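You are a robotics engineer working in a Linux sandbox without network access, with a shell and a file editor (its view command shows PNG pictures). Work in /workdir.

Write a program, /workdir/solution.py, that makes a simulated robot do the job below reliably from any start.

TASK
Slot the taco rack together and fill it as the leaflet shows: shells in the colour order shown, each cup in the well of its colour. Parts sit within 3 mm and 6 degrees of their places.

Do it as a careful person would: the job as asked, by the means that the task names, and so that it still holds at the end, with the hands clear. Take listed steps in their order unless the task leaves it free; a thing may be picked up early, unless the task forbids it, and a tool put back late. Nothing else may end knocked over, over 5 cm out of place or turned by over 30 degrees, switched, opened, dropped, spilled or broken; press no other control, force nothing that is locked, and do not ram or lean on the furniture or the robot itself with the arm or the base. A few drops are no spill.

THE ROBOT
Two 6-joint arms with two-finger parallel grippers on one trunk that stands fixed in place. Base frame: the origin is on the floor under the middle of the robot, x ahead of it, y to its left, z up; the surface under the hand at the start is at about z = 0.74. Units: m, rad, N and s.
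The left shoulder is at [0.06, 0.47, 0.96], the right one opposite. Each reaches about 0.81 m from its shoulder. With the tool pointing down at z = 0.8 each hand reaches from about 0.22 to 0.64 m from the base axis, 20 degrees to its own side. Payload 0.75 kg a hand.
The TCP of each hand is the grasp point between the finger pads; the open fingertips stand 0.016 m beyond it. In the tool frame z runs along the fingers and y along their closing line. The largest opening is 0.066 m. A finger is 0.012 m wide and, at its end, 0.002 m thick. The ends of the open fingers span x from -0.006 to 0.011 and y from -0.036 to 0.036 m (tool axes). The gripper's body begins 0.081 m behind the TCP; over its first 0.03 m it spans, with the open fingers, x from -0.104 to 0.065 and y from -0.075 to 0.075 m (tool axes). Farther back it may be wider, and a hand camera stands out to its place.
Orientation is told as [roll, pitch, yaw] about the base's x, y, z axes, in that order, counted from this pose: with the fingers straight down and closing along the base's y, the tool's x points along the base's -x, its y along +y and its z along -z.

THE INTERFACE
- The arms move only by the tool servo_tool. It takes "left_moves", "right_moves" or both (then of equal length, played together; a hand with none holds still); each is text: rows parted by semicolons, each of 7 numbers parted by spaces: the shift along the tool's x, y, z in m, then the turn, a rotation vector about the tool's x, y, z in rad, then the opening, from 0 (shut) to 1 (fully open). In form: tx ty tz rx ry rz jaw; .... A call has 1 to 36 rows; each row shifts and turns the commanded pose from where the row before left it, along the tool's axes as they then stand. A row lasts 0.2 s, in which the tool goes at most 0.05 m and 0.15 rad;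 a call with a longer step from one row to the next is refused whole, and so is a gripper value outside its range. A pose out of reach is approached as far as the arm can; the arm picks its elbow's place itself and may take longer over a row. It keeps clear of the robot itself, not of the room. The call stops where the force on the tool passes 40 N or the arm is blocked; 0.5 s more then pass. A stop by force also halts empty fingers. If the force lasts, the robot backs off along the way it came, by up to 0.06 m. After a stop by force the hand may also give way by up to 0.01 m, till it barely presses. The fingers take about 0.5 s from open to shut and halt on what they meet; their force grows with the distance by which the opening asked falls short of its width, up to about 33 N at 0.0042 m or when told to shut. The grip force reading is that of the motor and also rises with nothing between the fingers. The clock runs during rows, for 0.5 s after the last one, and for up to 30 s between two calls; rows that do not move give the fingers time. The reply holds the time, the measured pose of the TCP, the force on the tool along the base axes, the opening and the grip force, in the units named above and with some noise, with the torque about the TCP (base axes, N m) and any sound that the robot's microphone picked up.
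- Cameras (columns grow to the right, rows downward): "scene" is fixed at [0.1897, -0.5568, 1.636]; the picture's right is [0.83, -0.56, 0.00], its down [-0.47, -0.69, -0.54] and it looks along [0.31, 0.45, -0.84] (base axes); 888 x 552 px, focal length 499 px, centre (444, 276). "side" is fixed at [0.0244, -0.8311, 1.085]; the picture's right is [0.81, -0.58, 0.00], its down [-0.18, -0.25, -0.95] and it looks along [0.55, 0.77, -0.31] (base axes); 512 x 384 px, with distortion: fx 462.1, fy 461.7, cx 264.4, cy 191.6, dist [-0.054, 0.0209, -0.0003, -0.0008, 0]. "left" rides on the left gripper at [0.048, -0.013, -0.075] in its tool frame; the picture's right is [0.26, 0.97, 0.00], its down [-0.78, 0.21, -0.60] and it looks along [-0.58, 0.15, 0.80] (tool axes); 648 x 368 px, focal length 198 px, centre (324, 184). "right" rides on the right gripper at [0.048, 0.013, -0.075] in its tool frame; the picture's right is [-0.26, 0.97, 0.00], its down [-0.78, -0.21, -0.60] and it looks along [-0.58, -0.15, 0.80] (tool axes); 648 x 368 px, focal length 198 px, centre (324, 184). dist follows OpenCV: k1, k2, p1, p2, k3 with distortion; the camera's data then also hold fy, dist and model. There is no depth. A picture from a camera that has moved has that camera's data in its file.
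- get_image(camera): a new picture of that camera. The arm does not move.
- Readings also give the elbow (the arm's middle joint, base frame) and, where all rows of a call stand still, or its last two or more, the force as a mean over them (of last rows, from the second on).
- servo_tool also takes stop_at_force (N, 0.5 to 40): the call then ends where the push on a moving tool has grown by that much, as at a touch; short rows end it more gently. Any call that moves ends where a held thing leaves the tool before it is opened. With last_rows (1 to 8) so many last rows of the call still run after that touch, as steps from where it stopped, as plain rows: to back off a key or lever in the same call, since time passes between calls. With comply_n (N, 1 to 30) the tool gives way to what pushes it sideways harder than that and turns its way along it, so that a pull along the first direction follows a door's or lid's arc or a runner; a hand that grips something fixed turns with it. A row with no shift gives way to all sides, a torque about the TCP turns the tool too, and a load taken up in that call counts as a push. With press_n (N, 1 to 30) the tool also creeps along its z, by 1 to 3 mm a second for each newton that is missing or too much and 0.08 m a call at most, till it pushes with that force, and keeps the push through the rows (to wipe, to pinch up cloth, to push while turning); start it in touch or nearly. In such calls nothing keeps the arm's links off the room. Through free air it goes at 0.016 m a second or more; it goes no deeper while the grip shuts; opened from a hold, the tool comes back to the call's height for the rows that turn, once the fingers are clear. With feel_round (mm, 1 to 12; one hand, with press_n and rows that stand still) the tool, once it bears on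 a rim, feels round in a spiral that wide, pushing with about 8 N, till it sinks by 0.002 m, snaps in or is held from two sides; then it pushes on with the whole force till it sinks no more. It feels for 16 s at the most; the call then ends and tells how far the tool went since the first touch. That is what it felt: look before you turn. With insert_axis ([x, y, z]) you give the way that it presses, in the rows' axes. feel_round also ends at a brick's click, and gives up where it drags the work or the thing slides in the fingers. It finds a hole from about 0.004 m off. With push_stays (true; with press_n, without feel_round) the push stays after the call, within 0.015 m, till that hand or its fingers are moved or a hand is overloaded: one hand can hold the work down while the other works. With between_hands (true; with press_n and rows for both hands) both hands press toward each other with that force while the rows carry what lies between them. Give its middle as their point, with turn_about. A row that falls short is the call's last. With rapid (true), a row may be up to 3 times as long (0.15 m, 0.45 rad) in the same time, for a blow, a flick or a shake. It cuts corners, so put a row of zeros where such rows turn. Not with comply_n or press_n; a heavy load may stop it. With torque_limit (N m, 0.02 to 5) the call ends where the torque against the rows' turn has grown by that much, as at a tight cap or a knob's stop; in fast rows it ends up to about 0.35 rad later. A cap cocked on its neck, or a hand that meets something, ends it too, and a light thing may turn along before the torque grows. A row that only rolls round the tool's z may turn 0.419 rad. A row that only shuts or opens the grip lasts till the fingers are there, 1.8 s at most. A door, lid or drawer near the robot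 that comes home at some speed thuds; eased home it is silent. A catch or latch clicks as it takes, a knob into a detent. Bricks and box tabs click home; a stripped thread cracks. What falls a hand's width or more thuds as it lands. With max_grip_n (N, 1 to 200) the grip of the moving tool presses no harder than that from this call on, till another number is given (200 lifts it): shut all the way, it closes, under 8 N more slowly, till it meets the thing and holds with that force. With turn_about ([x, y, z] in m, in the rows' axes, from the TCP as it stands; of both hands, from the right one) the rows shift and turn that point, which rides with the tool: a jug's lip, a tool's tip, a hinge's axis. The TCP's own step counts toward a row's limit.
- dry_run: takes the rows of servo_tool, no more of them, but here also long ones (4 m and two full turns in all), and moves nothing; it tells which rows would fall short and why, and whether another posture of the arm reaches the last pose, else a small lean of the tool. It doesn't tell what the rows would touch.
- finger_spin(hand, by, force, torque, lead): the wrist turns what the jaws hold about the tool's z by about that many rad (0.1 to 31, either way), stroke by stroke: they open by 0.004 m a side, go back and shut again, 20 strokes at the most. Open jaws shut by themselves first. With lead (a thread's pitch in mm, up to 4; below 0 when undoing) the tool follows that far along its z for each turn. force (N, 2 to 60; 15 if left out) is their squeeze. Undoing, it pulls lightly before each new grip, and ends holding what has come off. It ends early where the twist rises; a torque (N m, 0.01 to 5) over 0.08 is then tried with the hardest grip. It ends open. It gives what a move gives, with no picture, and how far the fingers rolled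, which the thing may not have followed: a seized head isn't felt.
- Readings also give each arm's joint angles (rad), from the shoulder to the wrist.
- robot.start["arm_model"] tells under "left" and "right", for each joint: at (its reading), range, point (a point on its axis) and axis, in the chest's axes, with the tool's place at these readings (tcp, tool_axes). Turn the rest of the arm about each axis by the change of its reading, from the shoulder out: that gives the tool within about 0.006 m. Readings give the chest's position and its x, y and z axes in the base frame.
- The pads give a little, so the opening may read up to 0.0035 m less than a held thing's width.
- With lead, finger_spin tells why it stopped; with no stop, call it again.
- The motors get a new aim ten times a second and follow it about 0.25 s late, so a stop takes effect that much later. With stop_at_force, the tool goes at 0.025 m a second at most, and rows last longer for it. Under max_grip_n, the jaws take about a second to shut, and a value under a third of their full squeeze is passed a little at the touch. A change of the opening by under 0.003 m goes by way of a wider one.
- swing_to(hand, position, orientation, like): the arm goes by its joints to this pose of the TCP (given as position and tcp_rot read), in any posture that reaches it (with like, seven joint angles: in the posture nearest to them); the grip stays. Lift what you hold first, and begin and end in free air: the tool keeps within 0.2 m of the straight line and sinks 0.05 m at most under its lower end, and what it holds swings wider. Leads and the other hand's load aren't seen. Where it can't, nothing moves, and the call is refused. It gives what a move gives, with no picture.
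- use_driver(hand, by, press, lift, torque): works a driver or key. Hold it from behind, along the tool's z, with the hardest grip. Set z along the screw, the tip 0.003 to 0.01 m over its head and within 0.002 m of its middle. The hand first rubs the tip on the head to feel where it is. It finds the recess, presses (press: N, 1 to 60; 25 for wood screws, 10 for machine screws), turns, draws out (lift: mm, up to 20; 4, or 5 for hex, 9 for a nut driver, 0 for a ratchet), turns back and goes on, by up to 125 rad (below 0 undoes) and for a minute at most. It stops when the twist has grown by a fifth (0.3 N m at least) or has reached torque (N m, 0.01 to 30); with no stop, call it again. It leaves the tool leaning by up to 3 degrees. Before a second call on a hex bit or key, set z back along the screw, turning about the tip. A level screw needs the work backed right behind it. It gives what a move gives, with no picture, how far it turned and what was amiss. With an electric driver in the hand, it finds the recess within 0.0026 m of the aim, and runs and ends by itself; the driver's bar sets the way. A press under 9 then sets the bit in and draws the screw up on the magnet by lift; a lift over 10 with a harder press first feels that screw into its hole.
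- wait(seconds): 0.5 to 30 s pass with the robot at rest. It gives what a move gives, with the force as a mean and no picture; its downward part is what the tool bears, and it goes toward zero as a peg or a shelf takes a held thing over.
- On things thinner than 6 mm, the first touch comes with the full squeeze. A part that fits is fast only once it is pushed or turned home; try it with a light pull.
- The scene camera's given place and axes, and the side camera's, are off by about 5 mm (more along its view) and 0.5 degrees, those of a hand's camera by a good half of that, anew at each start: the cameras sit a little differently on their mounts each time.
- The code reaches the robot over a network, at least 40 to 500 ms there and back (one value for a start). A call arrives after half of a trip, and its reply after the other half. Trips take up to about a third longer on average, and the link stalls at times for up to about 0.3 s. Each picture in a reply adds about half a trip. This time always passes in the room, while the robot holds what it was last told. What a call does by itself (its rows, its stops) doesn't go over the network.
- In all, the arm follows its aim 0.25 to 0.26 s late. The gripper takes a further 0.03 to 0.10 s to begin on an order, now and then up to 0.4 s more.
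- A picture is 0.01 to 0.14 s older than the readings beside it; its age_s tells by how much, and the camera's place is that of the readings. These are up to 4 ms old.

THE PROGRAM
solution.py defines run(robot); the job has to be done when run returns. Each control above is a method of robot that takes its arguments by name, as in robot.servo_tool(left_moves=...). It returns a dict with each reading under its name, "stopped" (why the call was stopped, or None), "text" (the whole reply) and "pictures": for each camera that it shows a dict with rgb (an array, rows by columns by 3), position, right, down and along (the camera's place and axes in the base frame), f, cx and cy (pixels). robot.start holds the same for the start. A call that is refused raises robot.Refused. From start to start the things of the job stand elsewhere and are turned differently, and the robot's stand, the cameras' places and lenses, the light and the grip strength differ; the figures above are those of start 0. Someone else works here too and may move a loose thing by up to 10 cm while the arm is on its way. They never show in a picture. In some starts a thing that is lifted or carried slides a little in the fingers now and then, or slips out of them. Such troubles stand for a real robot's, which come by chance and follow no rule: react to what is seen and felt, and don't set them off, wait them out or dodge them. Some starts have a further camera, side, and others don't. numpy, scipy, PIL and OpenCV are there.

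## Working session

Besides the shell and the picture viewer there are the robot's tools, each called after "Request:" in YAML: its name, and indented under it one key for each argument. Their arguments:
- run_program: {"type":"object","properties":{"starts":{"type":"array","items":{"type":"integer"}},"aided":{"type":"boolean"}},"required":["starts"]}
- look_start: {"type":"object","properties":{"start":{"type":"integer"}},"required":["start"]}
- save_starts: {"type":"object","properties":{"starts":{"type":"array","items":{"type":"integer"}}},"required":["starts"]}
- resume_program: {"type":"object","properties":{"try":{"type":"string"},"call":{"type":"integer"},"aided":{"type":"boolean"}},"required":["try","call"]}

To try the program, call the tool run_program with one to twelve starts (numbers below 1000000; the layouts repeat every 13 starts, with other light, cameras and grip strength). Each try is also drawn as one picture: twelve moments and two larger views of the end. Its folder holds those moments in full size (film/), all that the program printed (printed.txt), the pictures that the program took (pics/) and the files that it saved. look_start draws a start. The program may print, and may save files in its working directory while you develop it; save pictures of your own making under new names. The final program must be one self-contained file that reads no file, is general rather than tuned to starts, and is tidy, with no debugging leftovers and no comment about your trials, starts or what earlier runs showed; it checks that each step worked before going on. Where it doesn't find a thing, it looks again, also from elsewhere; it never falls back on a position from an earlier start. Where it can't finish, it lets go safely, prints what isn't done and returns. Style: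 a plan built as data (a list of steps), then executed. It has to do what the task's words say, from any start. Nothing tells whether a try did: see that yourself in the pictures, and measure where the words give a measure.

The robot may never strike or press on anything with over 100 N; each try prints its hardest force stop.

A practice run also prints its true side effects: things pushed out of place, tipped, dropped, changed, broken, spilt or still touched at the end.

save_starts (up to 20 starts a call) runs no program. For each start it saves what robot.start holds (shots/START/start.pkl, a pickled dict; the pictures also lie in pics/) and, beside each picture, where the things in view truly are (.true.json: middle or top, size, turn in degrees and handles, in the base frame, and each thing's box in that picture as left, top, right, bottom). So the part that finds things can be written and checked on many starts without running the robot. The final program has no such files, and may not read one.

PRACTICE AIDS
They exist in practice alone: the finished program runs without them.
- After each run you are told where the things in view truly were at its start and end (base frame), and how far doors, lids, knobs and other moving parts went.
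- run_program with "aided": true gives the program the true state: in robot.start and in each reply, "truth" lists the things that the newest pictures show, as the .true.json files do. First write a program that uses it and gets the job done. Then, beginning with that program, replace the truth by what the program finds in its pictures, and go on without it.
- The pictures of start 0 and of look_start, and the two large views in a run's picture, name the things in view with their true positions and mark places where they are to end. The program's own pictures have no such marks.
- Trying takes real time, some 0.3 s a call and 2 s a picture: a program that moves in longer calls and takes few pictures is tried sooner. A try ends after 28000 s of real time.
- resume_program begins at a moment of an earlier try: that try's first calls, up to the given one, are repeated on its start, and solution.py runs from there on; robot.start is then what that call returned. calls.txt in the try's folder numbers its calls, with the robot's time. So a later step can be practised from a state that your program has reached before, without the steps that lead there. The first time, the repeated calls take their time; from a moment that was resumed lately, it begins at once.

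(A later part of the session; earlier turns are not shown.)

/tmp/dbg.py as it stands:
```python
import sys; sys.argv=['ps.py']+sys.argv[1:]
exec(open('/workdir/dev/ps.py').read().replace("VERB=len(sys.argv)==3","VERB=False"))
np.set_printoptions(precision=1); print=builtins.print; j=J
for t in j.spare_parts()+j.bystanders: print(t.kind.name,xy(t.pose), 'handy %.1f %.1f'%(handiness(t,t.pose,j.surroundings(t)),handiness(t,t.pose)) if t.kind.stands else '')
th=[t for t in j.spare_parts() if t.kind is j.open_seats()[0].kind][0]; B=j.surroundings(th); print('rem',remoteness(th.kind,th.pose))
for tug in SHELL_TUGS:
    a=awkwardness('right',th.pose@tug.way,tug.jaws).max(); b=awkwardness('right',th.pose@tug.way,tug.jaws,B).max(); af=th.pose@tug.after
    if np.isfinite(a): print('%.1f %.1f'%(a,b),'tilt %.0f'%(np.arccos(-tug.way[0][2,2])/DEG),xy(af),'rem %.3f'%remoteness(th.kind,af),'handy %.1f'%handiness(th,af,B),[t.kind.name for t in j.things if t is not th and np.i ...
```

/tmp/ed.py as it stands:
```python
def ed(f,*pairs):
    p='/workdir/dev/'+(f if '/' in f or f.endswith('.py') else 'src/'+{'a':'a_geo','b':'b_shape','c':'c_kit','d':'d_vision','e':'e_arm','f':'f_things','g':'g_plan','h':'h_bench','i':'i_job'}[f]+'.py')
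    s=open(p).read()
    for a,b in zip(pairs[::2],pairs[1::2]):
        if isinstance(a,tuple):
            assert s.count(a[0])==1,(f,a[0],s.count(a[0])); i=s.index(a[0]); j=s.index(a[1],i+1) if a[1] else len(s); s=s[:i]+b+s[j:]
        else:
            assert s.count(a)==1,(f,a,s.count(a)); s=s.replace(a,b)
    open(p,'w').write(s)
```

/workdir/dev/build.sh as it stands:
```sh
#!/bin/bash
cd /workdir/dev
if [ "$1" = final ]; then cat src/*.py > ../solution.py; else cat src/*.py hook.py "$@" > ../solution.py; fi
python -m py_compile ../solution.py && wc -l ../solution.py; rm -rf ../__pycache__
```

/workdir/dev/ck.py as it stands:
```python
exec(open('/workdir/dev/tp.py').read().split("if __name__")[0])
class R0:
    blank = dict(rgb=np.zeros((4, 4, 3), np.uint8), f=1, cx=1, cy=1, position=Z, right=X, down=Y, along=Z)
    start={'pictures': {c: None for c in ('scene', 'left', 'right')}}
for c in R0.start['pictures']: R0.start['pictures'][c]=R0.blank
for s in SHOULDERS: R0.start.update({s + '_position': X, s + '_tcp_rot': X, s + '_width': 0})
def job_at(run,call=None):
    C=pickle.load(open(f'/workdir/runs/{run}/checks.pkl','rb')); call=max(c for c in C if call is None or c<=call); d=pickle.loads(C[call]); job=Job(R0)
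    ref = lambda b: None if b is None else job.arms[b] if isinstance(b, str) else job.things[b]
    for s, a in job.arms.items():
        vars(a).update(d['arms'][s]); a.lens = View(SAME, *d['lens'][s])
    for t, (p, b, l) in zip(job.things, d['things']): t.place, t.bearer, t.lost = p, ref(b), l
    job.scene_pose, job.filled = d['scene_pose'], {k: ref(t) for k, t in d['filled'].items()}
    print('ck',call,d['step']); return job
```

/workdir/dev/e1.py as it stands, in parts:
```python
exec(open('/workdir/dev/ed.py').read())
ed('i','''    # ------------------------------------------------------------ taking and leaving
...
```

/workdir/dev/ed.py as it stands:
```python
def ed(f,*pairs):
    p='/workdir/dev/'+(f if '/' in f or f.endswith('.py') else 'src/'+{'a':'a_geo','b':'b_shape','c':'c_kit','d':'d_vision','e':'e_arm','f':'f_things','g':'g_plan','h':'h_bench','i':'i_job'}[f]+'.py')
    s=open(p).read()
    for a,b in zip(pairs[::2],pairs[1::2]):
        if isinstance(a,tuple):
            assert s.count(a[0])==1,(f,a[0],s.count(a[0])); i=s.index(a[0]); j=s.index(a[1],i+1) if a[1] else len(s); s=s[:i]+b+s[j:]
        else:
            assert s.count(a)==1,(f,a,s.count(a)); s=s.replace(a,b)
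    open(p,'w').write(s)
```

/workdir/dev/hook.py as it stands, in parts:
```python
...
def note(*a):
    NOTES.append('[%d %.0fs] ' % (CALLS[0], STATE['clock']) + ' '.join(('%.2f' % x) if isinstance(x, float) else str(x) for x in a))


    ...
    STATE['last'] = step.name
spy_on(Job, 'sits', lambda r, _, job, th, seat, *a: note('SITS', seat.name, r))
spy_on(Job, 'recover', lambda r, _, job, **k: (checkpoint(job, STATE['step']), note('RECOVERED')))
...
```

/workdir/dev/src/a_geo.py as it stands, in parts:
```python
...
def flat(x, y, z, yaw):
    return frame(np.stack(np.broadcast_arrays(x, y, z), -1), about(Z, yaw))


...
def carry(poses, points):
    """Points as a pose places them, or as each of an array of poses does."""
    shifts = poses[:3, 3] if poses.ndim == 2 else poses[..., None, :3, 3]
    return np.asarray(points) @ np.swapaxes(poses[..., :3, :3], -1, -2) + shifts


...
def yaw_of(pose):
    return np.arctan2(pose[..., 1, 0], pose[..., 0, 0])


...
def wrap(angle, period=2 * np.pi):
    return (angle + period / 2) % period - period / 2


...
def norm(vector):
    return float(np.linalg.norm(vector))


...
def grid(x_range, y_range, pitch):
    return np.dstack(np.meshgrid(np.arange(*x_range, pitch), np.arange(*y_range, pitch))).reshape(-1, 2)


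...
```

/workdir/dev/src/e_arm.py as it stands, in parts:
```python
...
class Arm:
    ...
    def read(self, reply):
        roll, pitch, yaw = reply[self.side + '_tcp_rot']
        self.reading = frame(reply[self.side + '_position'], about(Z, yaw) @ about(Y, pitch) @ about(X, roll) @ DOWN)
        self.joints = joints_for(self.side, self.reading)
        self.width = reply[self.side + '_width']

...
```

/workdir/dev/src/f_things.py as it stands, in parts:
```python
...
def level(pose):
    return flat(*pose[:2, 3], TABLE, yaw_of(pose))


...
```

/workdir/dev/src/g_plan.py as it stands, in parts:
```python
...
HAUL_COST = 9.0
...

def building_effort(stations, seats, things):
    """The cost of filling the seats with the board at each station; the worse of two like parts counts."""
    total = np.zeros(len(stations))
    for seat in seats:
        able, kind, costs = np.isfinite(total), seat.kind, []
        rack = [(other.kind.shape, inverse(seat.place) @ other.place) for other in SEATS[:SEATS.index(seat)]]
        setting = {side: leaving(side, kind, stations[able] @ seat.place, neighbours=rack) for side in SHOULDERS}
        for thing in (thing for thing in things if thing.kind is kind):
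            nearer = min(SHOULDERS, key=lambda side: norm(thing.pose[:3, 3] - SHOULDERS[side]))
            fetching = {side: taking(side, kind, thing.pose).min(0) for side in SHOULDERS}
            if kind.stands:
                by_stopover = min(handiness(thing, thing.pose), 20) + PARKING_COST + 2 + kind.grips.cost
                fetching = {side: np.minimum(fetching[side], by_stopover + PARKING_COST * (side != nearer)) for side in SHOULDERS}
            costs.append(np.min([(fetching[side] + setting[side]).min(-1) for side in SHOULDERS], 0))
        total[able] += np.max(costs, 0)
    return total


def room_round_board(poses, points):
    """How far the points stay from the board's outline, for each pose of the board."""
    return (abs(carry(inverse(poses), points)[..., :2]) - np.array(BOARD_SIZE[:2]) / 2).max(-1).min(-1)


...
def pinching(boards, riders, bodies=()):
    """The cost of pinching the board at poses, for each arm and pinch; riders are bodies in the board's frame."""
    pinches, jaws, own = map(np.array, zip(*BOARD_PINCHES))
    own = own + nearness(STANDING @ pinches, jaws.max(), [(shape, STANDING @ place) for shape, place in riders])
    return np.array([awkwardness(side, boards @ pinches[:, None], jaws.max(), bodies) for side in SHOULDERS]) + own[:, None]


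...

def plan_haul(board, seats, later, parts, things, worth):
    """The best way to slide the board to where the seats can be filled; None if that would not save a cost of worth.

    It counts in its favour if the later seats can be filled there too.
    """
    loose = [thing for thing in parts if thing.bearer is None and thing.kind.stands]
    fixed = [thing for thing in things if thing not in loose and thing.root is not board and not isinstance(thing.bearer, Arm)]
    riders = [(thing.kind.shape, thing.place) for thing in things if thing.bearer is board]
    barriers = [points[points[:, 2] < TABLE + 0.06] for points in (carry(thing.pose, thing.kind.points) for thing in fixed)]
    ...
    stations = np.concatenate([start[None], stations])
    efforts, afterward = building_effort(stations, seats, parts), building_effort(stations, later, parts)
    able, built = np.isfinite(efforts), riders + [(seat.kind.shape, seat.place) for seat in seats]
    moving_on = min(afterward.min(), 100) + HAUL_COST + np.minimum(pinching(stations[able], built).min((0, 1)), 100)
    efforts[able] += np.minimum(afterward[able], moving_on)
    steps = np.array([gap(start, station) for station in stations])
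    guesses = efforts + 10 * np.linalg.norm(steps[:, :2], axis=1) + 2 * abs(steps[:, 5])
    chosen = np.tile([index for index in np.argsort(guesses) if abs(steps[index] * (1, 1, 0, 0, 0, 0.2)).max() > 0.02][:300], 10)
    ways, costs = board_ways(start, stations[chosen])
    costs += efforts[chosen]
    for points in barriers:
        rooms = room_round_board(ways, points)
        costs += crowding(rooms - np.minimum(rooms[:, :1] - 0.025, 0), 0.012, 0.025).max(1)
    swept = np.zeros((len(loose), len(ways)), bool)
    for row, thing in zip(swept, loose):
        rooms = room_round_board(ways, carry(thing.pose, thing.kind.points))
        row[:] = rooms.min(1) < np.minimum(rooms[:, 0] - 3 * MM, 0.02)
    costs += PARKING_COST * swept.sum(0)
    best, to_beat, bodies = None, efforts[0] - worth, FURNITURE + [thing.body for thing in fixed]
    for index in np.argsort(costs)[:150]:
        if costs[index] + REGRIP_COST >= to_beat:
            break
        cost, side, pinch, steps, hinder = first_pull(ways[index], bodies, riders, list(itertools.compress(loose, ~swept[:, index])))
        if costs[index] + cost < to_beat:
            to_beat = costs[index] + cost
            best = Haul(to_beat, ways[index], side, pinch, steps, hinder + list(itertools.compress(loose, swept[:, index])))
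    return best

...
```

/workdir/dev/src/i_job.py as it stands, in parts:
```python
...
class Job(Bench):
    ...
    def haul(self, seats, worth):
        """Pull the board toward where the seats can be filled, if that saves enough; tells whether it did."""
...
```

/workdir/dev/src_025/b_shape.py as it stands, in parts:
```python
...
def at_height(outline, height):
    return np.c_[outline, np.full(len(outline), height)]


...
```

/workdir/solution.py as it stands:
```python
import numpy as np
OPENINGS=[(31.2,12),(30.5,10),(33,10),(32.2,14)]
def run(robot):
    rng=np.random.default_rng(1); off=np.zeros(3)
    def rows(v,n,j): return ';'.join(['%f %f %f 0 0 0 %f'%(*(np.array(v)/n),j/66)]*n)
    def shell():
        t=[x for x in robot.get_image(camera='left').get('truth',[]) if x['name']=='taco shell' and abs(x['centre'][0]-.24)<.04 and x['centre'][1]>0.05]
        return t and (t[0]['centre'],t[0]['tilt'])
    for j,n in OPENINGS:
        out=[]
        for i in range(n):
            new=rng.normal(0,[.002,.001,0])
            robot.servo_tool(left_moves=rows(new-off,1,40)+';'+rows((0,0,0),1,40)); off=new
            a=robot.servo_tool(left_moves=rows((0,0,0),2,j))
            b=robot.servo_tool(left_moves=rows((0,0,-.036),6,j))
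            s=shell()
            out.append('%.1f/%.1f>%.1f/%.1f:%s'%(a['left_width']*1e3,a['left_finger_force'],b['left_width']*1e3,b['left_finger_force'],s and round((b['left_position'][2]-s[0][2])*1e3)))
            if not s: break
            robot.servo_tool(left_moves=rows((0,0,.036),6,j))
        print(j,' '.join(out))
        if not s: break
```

```bash
cat /tmp/bash_jobs.1000/c90bbc99209d/stdout | grep -vE "OK trouble 0 lift [3-8] tug [0-9] haul [0-4] worst [0-9]+ maxleave [0-4]\.0"
```

```text
108 4 OK trouble 0 lift 6 tug 0 haul 2 worst 13 maxleave 6.0 46s
110 6 OK trouble 0 lift 5 tug 0 haul 2 worst 15 maxleave inf 45s
117 0 FAIL trouble 6 lift 2 tug 0 haul 2 worst 0 maxleave 0.0 33s 
    rc:R1/0 put(32,-27,120) HAULR14(36,2,-104) HAULR14(38,-8,-65) ys:R1/0 >0 ps:R0/0 put(47,-39,103) !set in a yellow shell in bay 3: no arm can get at the yellow shell!
120 3 OK trouble 0 lift 6 tug 3 haul 2 worst 15 maxleave 7.0 38s
134 4 OK trouble 0 lift 6 tug 0 haul 3 worst 7 maxleave 6.0 59s
145 2 OK trouble 0 lift 5 tug 1 haul 2 worst 4 maxleave 5.0 38s
149 6 OK trouble 0 lift 6 tug 1 haul 2 worst 15 maxleave inf 55s
```

```bash
cd /workdir/dev && export OMP_NUM_THREADS=1 OPENBLAS_NUM_THREADS=1; (python ps.py 2 110 | tr '\n' ' '; echo; python ps.py 2 149 | tr '\n' ' '; echo; python ps.py 2 108 | tr '\n' ' '; echo; python /tmp/dbg.py 2 117 | cut -c1-160 ) > /tmp/p1.txt 2>&1 & python mock.py 3 2>&1 | tail; wait; cat /tmp/p1.txt;  grep -E "STEP|PRINT|haul|pick|put down|tug|MOCK" /tmp/mock_3.txt | cut -c1-140 | grep -v STEP
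```

```text
  File "/tmp/mock_sol.py", line 2048, in review
    if seat.kind.stands and not self.sits(self.filled[seat.name], seat, pictures, leeway=5 * MM):
                                ~~~~~~~~~^^^^^^^^^^^^^^^^^^^^^^^^^^^^^^^^^^^^^^^^^^^^^^^^^^^^^^^
  File "/tmp/mock_sol.py", line 2177, in outer
    after(r, token, *a, **k)
    ~~~~~^^^^^^^^^^^^^^^^^^^
TypeError: <lambda>() got an unexpected keyword argument 'leeway'

[476 839s] wall 256 cpu 253
pictures 195
gc:L1/0 put(27,8,-149) HAULR14(43,10,-122) cf:L3/0 >0 cf:L3/0 >0 nr:L3/0 >0 nr:L3/0 >0 ys:R0/0 put(36,-24,-16) HAULR14(38,-8,180) ys:R1/1 >0 ys:R3/15 >0 ps:R0/1 >0 ps:R0/0 >1 rc:L2/16 >inf gc:L0/0 >0 !The taco rack is built and filled.! 110 6 OK trouble 0 lift 5 tug 0 haul 2 worst 15 maxleave inf 48s 
gc:L1/0 put(34,3,-2) HAULR14(48,13,-94) cf:L3/0 >0 cf:L4/0 >0 nr:L3/0 >0 nr:L3/0 >0 ys:R0/0 put(31,-25,-30) rc:L1/0 put(34,28,44) gc:L1/0 put(29,13,-1) HAULL14(39,-8,177) ys:R1/1 >0 ys:R0/0 >0 ps:R0/2 >2 TUG(70,-29,49) ps:R4/7 put(49,-27,75) ps:R0/0 >0 rc:L2/15 >inf gc:L0/0 >0 !The taco rack is built and filled.! 149 6 OK trouble 0 lift 6 tug 1 haul 2 worst 15 maxleave inf 47s 
ps:R0/0 put(24,-14,149) rc:R3/1 put(25,11,123) gc:L1/0 put(24,20,-134) HAULL14(35,4,63) cf:L4/13 >6 cf:L3/0 >0 nr:L3/0 >0 nr:L3/0 >0 ps:R0/0 put(26,-25,-18) HAULL14(33,-3,61) ys:R0/0 >0 ys:R3/11 >0 ps:R0/0 >1 ps:R1/2 >3 rc:L1/0 >0 gc:L1/0 >0 !The taco rack is built and filled.! 108 4 OK trouble 0 lift 6 tug 0 haul 2 worst 13 maxleave 6.0 51s 
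117 0 FAIL trouble 6 lift 2 tug 0 haul 2 worst 0 maxleave 0.0 40s 
    rc:R1/0 put(32,-27,120) HAULR14(36,2,-104) cf:L3/0 >0 cf:L4/1 >0 nr:L3/0 >0 nr:L3/0 >0 HAULR14(38,-8,-65) ys:R1/0 >0 ps:R0/0 put(47,-39,103) !set in a yello
yellow shell (73,-39,140) handy inf inf
purple shell (47,-39,103) handy 0.0 0.0
purple shell (73,-33,-14) handy inf 7.9
red cup (32,-27,120) handy 0.0 0.0
green cup (39,-45,-52) handy 0.0 0.0
turntable (52,-61,0) 
leaflet (70,-4,0) 
rem 0.5807451440520945
1.5 inf tilt 33 (72,-41,162) rem 0.527 handy 4.1 ['purple shell'] cl 46
0.8 inf tilt 45 (72,-41,162) rem 0.527 handy 4.1 ['purple shell', 'purple shell'] cl 46
11.3 inf tilt 20 (72,-41,162) rem 0.527 handy 4.1 ['purple shell'] cl 46
0.5 inf tilt 33 (72,-41,162) rem 0.527 handy 4.1 ['purple shell'] cl 46
2.2 inf tilt 45 (72,-41,162) rem 0.527 handy 4.1 ['purple shell'] cl 46
11.8 inf tilt 20 (72,-41,162) rem 0.527 handy 4.1 ['purple shell'] cl 46
5.3 inf tilt 33 (72,-41,162) rem 0.527 handy 4.1 ['purple shell'] cl 46
24.9 inf tilt 42 (68,-36,140) rem 0.551 handy inf ['purple shell'] cl 1
14.3 inf tilt 48 (68,-36,140) rem 0.551 handy inf ['purple shell'] cl 1
[42 93s] haul (118.1, array([38.5, -0.5]), -109, 'right', (0.04, np.float64(1.0)), 14, ['red cup', 'green cup'])
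[42 93s] pick red cup left cost 0.08 grip 1 [41.5  0.5]
[51 108s] put down red cup [24.   0.5]
[58 124s] pick green cup right cost 0.01 grip 1 [ 36.2 -12.2]
[69 148s] put down green cup [ 34.  -29.5]
[96 198s] haul None
[96 198s] pick cross foot left cost 0.00 grip 3 [53.4 22.1]
[123 237s] pick cross foot left cost 0.54 grip 5 [54.9 18.9]
[151 285s] pick notched rail left cost 0.00 grip 3 [52.  25.3]
[186 345s] pick notched rail left cost 0.13 grip 4 [50.5 28.4]
[221 396s] haul (96.5, array([ 38.5, -13. ]), -169, 'right', (0.038, np.float64(1.0)), 14, [])
[243 437s] haul None
[243 437s] pick yellow shell right cost 0.55 grip 1 [ 53.4 -29.1]
[274 483s] tug yellow shell right [ 78.9 -42.5] 45.01 tilt 45.00 
[286 506s] tug yellow shell right [ 77.8 -40.9] 23.02 tilt 48.00 draw
[298 526s] pick yellow shell right cost 3.07 grip 2 [ 70.2 -44.1]
[329 567s] pick purple shell right cost 0.33 grip 0 [ 42.7 -40.3]
[362 625s] pick purple shell right cost 9.85 grip 4 [ 73.2 -28.6]
[371 643s] put down purple shell [ 49.  -29.5]
[378 661s] pick purple shell right cost 0.33 grip 0 [ 49.  -29.5]
[409 699s] pick red cup right cost 0.30 grip 1 [24.   0.5]
[438 751s] pick green cup right cost 0.16 grip 0 [ 34.  -29.5]
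```

```bash
cd /workdir/dev && cat > /tmp/e.py <<'E'
exec(open('/workdir/dev/ed.py').read())
ed('hook.py',"lambda r, _, job, th, seat, *a: note('SITS'","lambda r, _, job, th, seat, *a, **k: note('SITS'")
ed('g',"def building_effort(stations, seats, things):","def building_effort(stations, seats, things, bodies):",
"stations[able] @ seat.place, neighbours=rack)","stations[able] @ seat.place, bodies, rack)",
('def plan_haul','    ways, costs = board_ways'),'''def station_efforts(stations, seats, later, parts, riders, bodies=()):
    """The cost of filling the seats at each station, and then the later ones, there or after another haul."""
    efforts, afterward = building_effort(stations, seats, parts, bodies), building_effort(stations, later, parts, bodies)
    able, built = np.isfinite(efforts), riders + [(seat.kind.shape, seat.place) for seat in seats]
    moving_on = HAUL_COST + np.minimum(pinching(stations[able], built).min((0, 1)), 100)
    efforts[able] += np.minimum(afterward[able] - min(afterward.min(), 1000), moving_on)
    return efforts


def plan_haul(board, seats, later, parts, things, worth):
    """The best way to slide the board to where the seats can be filled; None if that would not save a cost of worth."""
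    loose = [thing for thing in parts if thing.bearer is None and thing.kind.stands]
    fixed = [thing for thing in things if thing not in loose and thing.root is not board and not isinstance(thing.bearer, Arm)]
    riders = [(thing.kind.shape, thing.place) for thing in things if thing.bearer is board]
    bodies = FURNITURE + [thing.body for thing in fixed]
    barriers = [points[points[:, 2] < TABLE + 0.06] for points in (carry(thing.pose, thing.kind.points) for thing in fixed)]
    barriers.append(at_height(grid((TABLE_FRONT, TABLE_FRONT + MM), (-0.5, 0.5), 0.01), TABLE))
    start = level(board.pose)
    spots = np.vstack([grid((0.26, 0.49), (-0.23, 0.24), 0.025), start[:2, 3] + grid((-0.03, 0.04), (-0.03, 0.04), 0.03)])
    stations = flat(*spots.T[..., None], TABLE, yaw_of(start) + np.arange(-170, 171, 10) * DEG).reshape(-1, 4, 4)
    for points in barriers:
        stations = stations[room_round_board(stations, points) > 0.02]
    ways = 10 * np.linalg.norm(stations[:, :3, 3] - start[:3, 3], axis=1) + 2 * abs(wrap(yaw_of(stations) - yaw_of(start)))
    rough = station_efforts(stations, seats, later, parts, riders)
    chosen = [index for index in np.argsort(rough + ways) if ways[index] > 0.2][:300]
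    rough, stations = rough[chosen], np.concatenate([start[None], stations[chosen]])
    efforts = station_efforts(stations, seats, later, parts, riders, bodies)
    chosen = np.tile(np.arange(1, len(stations)), 10)
''',"    best, to_beat, bodies = None, efforts[0] - worth, FURNITURE + [thing.body for thing in fixed]\n","    best, to_beat = None, efforts[0] - worth\n")
E
python /tmp/e.py; grep -n "rough" src/g_plan.py
```

```text
187:    rough = station_efforts(stations, seats, later, parts, riders)
188:    chosen = [index for index in np.argsort(rough + ways) if ways[index] > 0.2][:300]
189:    rough, stations = rough[chosen], np.concatenate([start[None], stations[chosen]])
```

```bash
cd /workdir/dev && cat > /tmp/e.py <<'E'
exec(open('/workdir/dev/ed.py').read())
ed('g',"def building_effort(stations, seats, things, bodies):","def building_effort(stations, seats, things, bodies=()):",
('def station_efforts','def plan_haul'),'''def best_stations(start, barriers, bodies, seats, later, parts, built):
    """The board's pose and the most promising others, with the cost of filling the seats there.

    To that comes what the later seats cost more than they need to, or else another haul with the built bodies aboard.
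    """
    spots = np.vstack([grid((0.26, 0.49), (-0.23, 0.24), 0.025), start[:2, 3] + grid((-0.03, 0.04), (-0.03, 0.04), 0.03)])
    stations = flat(*spots.T[..., None], TABLE, yaw_of(start) + np.arange(-170, 171, 10) * DEG).reshape(-1, 4, 4)
    for points in barriers:
        stations = stations[room_round_board(stations, points) > 0.02]
    stations = np.concatenate([start[None], stations])
    efforts, afterward = building_effort(stations, seats, parts), building_effort(stations, later, parts)
    able = np.isfinite(efforts)
    afterward -= min(afterward.min(), 1000)
    afterward[able] = np.minimum(afterward[able], HAUL_COST + np.minimum(pinching(stations[able], built).min((0, 1)), 100))
    ways = 10 * np.linalg.norm(stations[:, :3, 3] - start[:3, 3], axis=1) + 2 * abs(wrap(yaw_of(stations) - yaw_of(start)))
    chosen = [0] + [index for index in np.argsort(efforts + afterward + ways) if ways[index] > 0.2][:300]
    return stations[chosen], building_effort(stations[chosen], seats, parts, bodies) + afterward[chosen]


''',
('''    spots = np.vstack([grid((0.26, 0.49), (-0.23, 0.24), 0.025), start[:2, 3] + grid((-0.03, 0.04), (-0.03, 0.04), 0.03)])
    stations = flat(*spots.T[..., None], TABLE, yaw_of(start) + np.arange(-170, 171, 10) * DEG).reshape(-1, 4, 4)
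    for points in barriers:
        stations = stations[room_round_board(stations, points) > 0.02]
    ways =''','    chosen = np.tile(np.arange'),'''    built = riders + [(seat.kind.shape, seat.place) for seat in seats]
    stations, efforts = best_stations(start, barriers, bodies, seats, later, parts, built)
''')
E
python /tmp/e.py; export OMP_NUM_THREADS=1 OPENBLAS_NUM_THREADS=1; (python ps.py 2 110 149 108 134 > /tmp/p1.txt 2>&1 &  python ps.py 0 0 1 4 7 11 > /tmp/p2.txt 2>&1; wait); cat /tmp/p1.txt /tmp/p2.txt; ./build.sh
```

```text
110 6 OK trouble 0 lift 5 tug 0 haul 3 worst 15 maxleave 1.0 136s
149 6 OK trouble 0 lift 5 tug 2 haul 2 worst 6 maxleave 2.0 92s
108 4 OK trouble 0 lift 5 tug 0 haul 2 worst 10 maxleave 2.0 88s
134 4 OK trouble 0 lift 6 tug 0 haul 3 worst 7 maxleave 6.0 99s
0 0 OK trouble 0 lift 5 tug 2 haul 2 worst 8 maxleave 3.0 90s
1 1 OK trouble 0 lift 6 tug 0 haul 2 worst 2 maxleave 1.0 109s
4 4 OK trouble 0 lift 6 tug 0 haul 2 worst 3 maxleave 1.0 88s
7 7 OK trouble 0 lift 5 tug 0 haul 2 worst 2 maxleave 0.0 75s
11 11 OK trouble 0 lift 7 tug 0 haul 2 worst 5 maxleave 1.0 120s
2298 ../solution.py
```

Request:
run_program:
  starts: [143,144,145,146,147,148,149,150,151,152,153,154]
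  aided: true

```text
start 143: the simulator could not run this start; take another

start 144: the simulator could not run this start; take another

start 145: the program ran to its end; ended at 1698 s after 794 calls; force stops 0; side effects: none; picture: runs/031_start145/film.png
truly, at the start (base frame, m): taco board middle [0.634, -0.09, 0.749], turned -91.0 degrees; cross foot middle [0.58, 0.207, 0.767], turned -102.0 degrees; notched rail middle [0.595, 0.275, 0.768], turned -12.0 degrees; cross foot middle [0.572, 0.173, 0.767], turned -102.0 degrees; notched rail middle [0.587, 0.241, 0.768], turned -12.0 degrees; taco shell middle [0.7, -0.462, 0.771], turned -66.0 degrees; taco shell middle [0.634, -0.345, 0.771], turned -102.0 degrees; taco shell middle [0.477, -0.293, 0.771], turned 37.0 degrees; taco shell middle [0.492, -0.453, 0.771], turned 37.0 degrees; guacamole cup middle [0.46, 0.053, 0.76], turned -24.0 degrees; salsa cup middle [0.479, -0.097, 0.76], turned -12.0 degrees; crank middle [0.43, 0.718, 0.795], turned -90.0 degrees; crank holder middle [0.41, 0.745, 0.786], turned -90.0 degrees; roaster upright middle [0.365, 0.857, 0.796], turned -90.0 degrees; mesh drum middle [0.57, 0.807, 0.786], turned -90.0 degrees
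truly, at the end (base frame, m): taco board middle [0.407, -0.076, 0.749], turned 179.0 degrees; cross foot middle [0.331, -0.074, 0.772], turned 179.0 degrees; notched rail middle [0.445, -0.046, 0.78], turned 179.0 degrees; cross foot middle [0.557, -0.077, 0.772], turned 179.0 degrees; notched rail middle [0.444, -0.106, 0.78], turned 179.0 degrees; taco shell middle [0.419, -0.074, 0.803], turned -1.0 degrees; taco shell middle [0.368, -0.075, 0.803], turned -1.0 degrees; taco shell middle [0.519, -0.078, 0.803], turned 179.0 degrees; taco shell middle [0.471, -0.078, 0.803], turned 179.0 degrees; guacamole cup middle [0.28, -0.039, 0.771], turned -53.0 degrees; salsa cup middle [0.279, -0.109, 0.771], turned -27.0 degrees; crank middle [0.43, 0.718, 0.795], turned -90.0 degrees
set in a purple shell in bay 4: the purple shell would not go in
set in the green cup: the left arm cannot reach there
set in the green cup: the green cup does not sit well
The taco rack is built and filled.
END -1,-2,0 -1,-1,0 -1,0,0 -2,-1,0 -1,0,1 -1,-2,1 -3,1,1! 0,0,1 -1,0,2 -1,0,2
[794 1698s] wall 4242 cpu 476

start 146: the program did not end by itself; ended at 286 s after 101 calls; force stops 0; side effects: none; picture: runs/031_start146/film.png
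truly, at the start (base frame, m): taco board middle [0.593, -0.04, 0.749], turned -99.0 degrees; cross foot middle [0.534, 0.221, 0.767], turned -65.0 degrees; notched rail middle [0.505, 0.284, 0.768], turned 25.0 degrees; cross foot middle [0.549, 0.189, 0.767], turned -65.0 degrees; notched rail middle [0.519, 0.252, 0.768], turned 25.0 degrees; taco shell middle [0.789, -0.425, 0.771], turned 135.0 degrees; taco shell middle [0.733, -0.286, 0.771], turned -83.0 degrees; taco shell middle [0.535, -0.291, 0.771], turned -86.0 degrees; taco shell middle [0.428, -0.403, 0.771], turned 66.0 degrees; guacamole cup middle [0.363, -0.121, 0.76], turned -16.0 degrees; salsa cup middle [0.416, 0.005, 0.76], turned 52.0 degrees; slotted holder middle [0.527, 0.237, 0.751], turned -65.0 degrees; carousel foot middle [0.505, -0.86, 0.779], turned -90.0 degrees; turntable middle [0.525, -0.615, 0.759], turned -90.0 degrees; salsa pot middle [0.445, -1.0, 0.766], turned 0.0 degrees
truly, at the end (base frame, m): taco board middle [0.377, -0.009, 0.749], turned -108.0 degrees; cross foot middle [0.534, 0.221, 0.767], turned -65.0 degrees; notched rail middle [0.505, 0.284, 0.768], turned 25.0 degrees; cross foot middle [0.549, 0.189, 0.767], turned -65.0 degrees; notched rail middle [0.519, 0.252, 0.768], turned 25.0 degrees; taco shell middle [0.789, -0.425, 0.771], turned 135.0 degrees; taco shell middle [0.733, -0.286, 0.771], turned -83.0 degrees; taco shell middle [0.535, -0.291, 0.771], turned -86.0 degrees; taco shell middle [0.428, -0.403, 0.771], turned 66.0 degrees; guacamole cup middle [0.36, -0.299, 0.76], turned 89.0 degrees; salsa cup middle [0.248, 0.005, 0.76], turned -82.0 degrees; slotted holder middle [0.527, 0.237, 0.751], turned -65.0 degrees; crank middle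 [0.38, 0.768, 0.795], turned -90.0 degrees

start 147: the simulator could not run this start; take another

start 148: the simulator could not run this start; take another

start 149: the simulator could not run this start; take another

start 150: the simulator could not run this start; take another

start 151: the simulator could not run this start; take another

start 152: the simulator could not run this start; take another

start 153: the simulator could not run this start; take another

start 154: the program ran to its end; ended at 1703 s after 655 calls; force stops 0; side effects: none; picture: runs/031_start154/film.png
truly, at the start (base frame, m): taco board middle [0.6, 0.082, 0.749], turned -70.0 degrees; cross foot middle [0.502, 0.351, 0.767], turned -92.0 degrees; notched rail middle [0.505, 0.421, 0.768], turned -2.0 degrees; cross foot middle [0.501, 0.316, 0.767], turned -92.0 degrees; notched rail middle [0.504, 0.386, 0.768], turned -2.0 degrees; taco shell middle [0.605, -0.277, 0.771], turned -36.0 degrees; taco shell middle [0.63, -0.158, 0.771], turned -98.0 degrees; taco shell middle [0.324, -0.04, 0.771], turned -106.0 degrees; taco shell middle [0.436, -0.298, 0.771], turned 55.0 degrees; guacamole cup middle [0.365, 0.103, 0.76], turned -130.0 degrees; salsa cup middle [0.511, -0.152, 0.76], turned -11.0 degrees; slotted holder middle [0.503, 0.368, 0.751], turned -92.0 degrees
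truly, at the end (base frame, m): taco board middle [0.34, -0.085, 0.749], turned 70.0 degrees; cross foot middle [0.367, -0.013, 0.772], turned -110.0 degrees; notched rail middle [0.298, -0.108, 0.78], turned 69.0 degrees; cross foot middle [0.287, -0.224, 0.772], turned -111.0 degrees; notched rail middle [0.355, -0.129, 0.78], turned 69.0 degrees; taco shell middle [0.335, -0.095, 0.803], turned -111.0 degrees; taco shell middle [0.353, -0.049, 0.803], turned -110.0 degrees; taco shell middle [0.3, -0.19, 0.803], turned 69.0 degrees; taco shell middle [0.317, -0.141, 0.803], turned -110.0 degrees; guacamole cup middle [0.417, 0.022, 0.771], turned 164.0 degrees; salsa cup middle [0.352, 0.048, 0.771], turned -104.0 degrees; slotted holder middle [0.503, 0.369, 0.751], turned -92.0 degrees; turntable middle [0.575, -0.465, 0.759], turned -90.0 degrees
The taco rack is built and filled.
END 0,2,0 0,-1,0 0,1,0 0,1,0 -1,2,1 0,1,1 1,2,1 -1,0,1 1,-1,2 -2,-1,2
[655 1703s] wall 3990 cpu 481
```

```bash
cd /workdir; ls; ls runs | tail -30; for d in runs/031_*; do echo $d; ls $d | head -20; done; wc -l dev/src/*.py; free -m; nproc
```

```text
dev
pics
runs
shots
solution.py
start0
024_start9
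025_start130
025_start131
025_start132
025_start133
025_start134
025_start135
025_start136
025_start137
025_start138
025_start139
025_start140
025_start141
026_start132
027_start132
028_start132
029_start132
030_start132
031_start143
031_start144
031_start145
031_start146
031_start147
031_start148
031_start149
031_start150
031_start151
031_start152
031_start153
031_start154
runs/031_start143
pics
printed.txt
solution.py
runs/031_start144
pics
printed.txt
solution.py
runs/031_start145
calls.txt
checks.pkl
film
film.png
log.pkl
notes.txt
pics
printed.txt
solution.py
views.pkl
runs/031_start146
calls.txt
film
film.png
pics
printed.txt
solution.py
runs/031_start147
pics
printed.txt
solution.py
runs/031_start148
pics
printed.txt
solution.py
runs/031_start149
pics
printed.txt
solution.py
runs/031_start150
pics
printed.txt
solution.py
runs/031_start151
pics
printed.txt
solution.py
runs/031_start152
pics
printed.txt
solution.py
runs/031_start153
pics
printed.txt
solution.py
runs/031_start154
calls.txt
checks.pkl
film
film.png
log.pkl
notes.txt
pics
printed.txt
solution.py
views.pkl
   124 dev/src/a_geo.py
   121 dev/src/b_shape.py
   100 dev/src/c_kit.py
   337 dev/src/d_vision.py
   289 dev/src/e_arm.py
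   192 dev/src/f_things.py
   247 dev/src/g_plan.py
   290 dev/src/h_bench.py
   416 dev/src/i_job.py
  2116 total
               total        used        free      shared  buff/cache   available
Mem:            3984         381        3398          13         436        3602
Swap:              0           0           0
2
```

```bash
cd /workdir; for n in 143 144 146 147 148 149 150 151 152 153; do echo "== $n"; ls runs/031_start$n/pics | wc -l; ls runs/031_start$n/pics | tail -3;  tail -c 600 runs/031_start$n/printed.txt; done; tail -5 runs/031_start146/calls.txt
```

```text
== 143
178
237_right.png
238_left.json
238_left.png
== 144
112
183_left.png
188_scene.json
188_scene.png
calibrate on the board: the views of the board disagree
slide the board to where the rack can be built: the board has been moved
set in the outer cross foot: the holder is not where it was
set in the outer cross foot: the holder is not where it was
== 146
70
118_right.png
123_right.json
123_right.png
== 147
136
244_left.png
249_left.json
249_left.png
slide the board to where the rack can be built: the fingers met something on the way to the green cup
slide the board to where the rack can be built: the left arm stopped: out of reach
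== 148
178
243_right.png
244_left.json
244_left.png
== 149
162
230_right.png
231_left.json
231_left.png
== 150
172
230_right.png
231_left.json
231_left.png
== 151
174
227_right.png
228_left.json
228_left.png
== 152
154
219_right.png
220_left.json
220_left.png
== 153
190
262_right.png
263_left.json
263_left.png
97 281.1 s servo_tool
98 282.4 s servo_tool
99 284.3 s servo_tool
100 285.6 s servo_tool
101 285.7 s get_image
```

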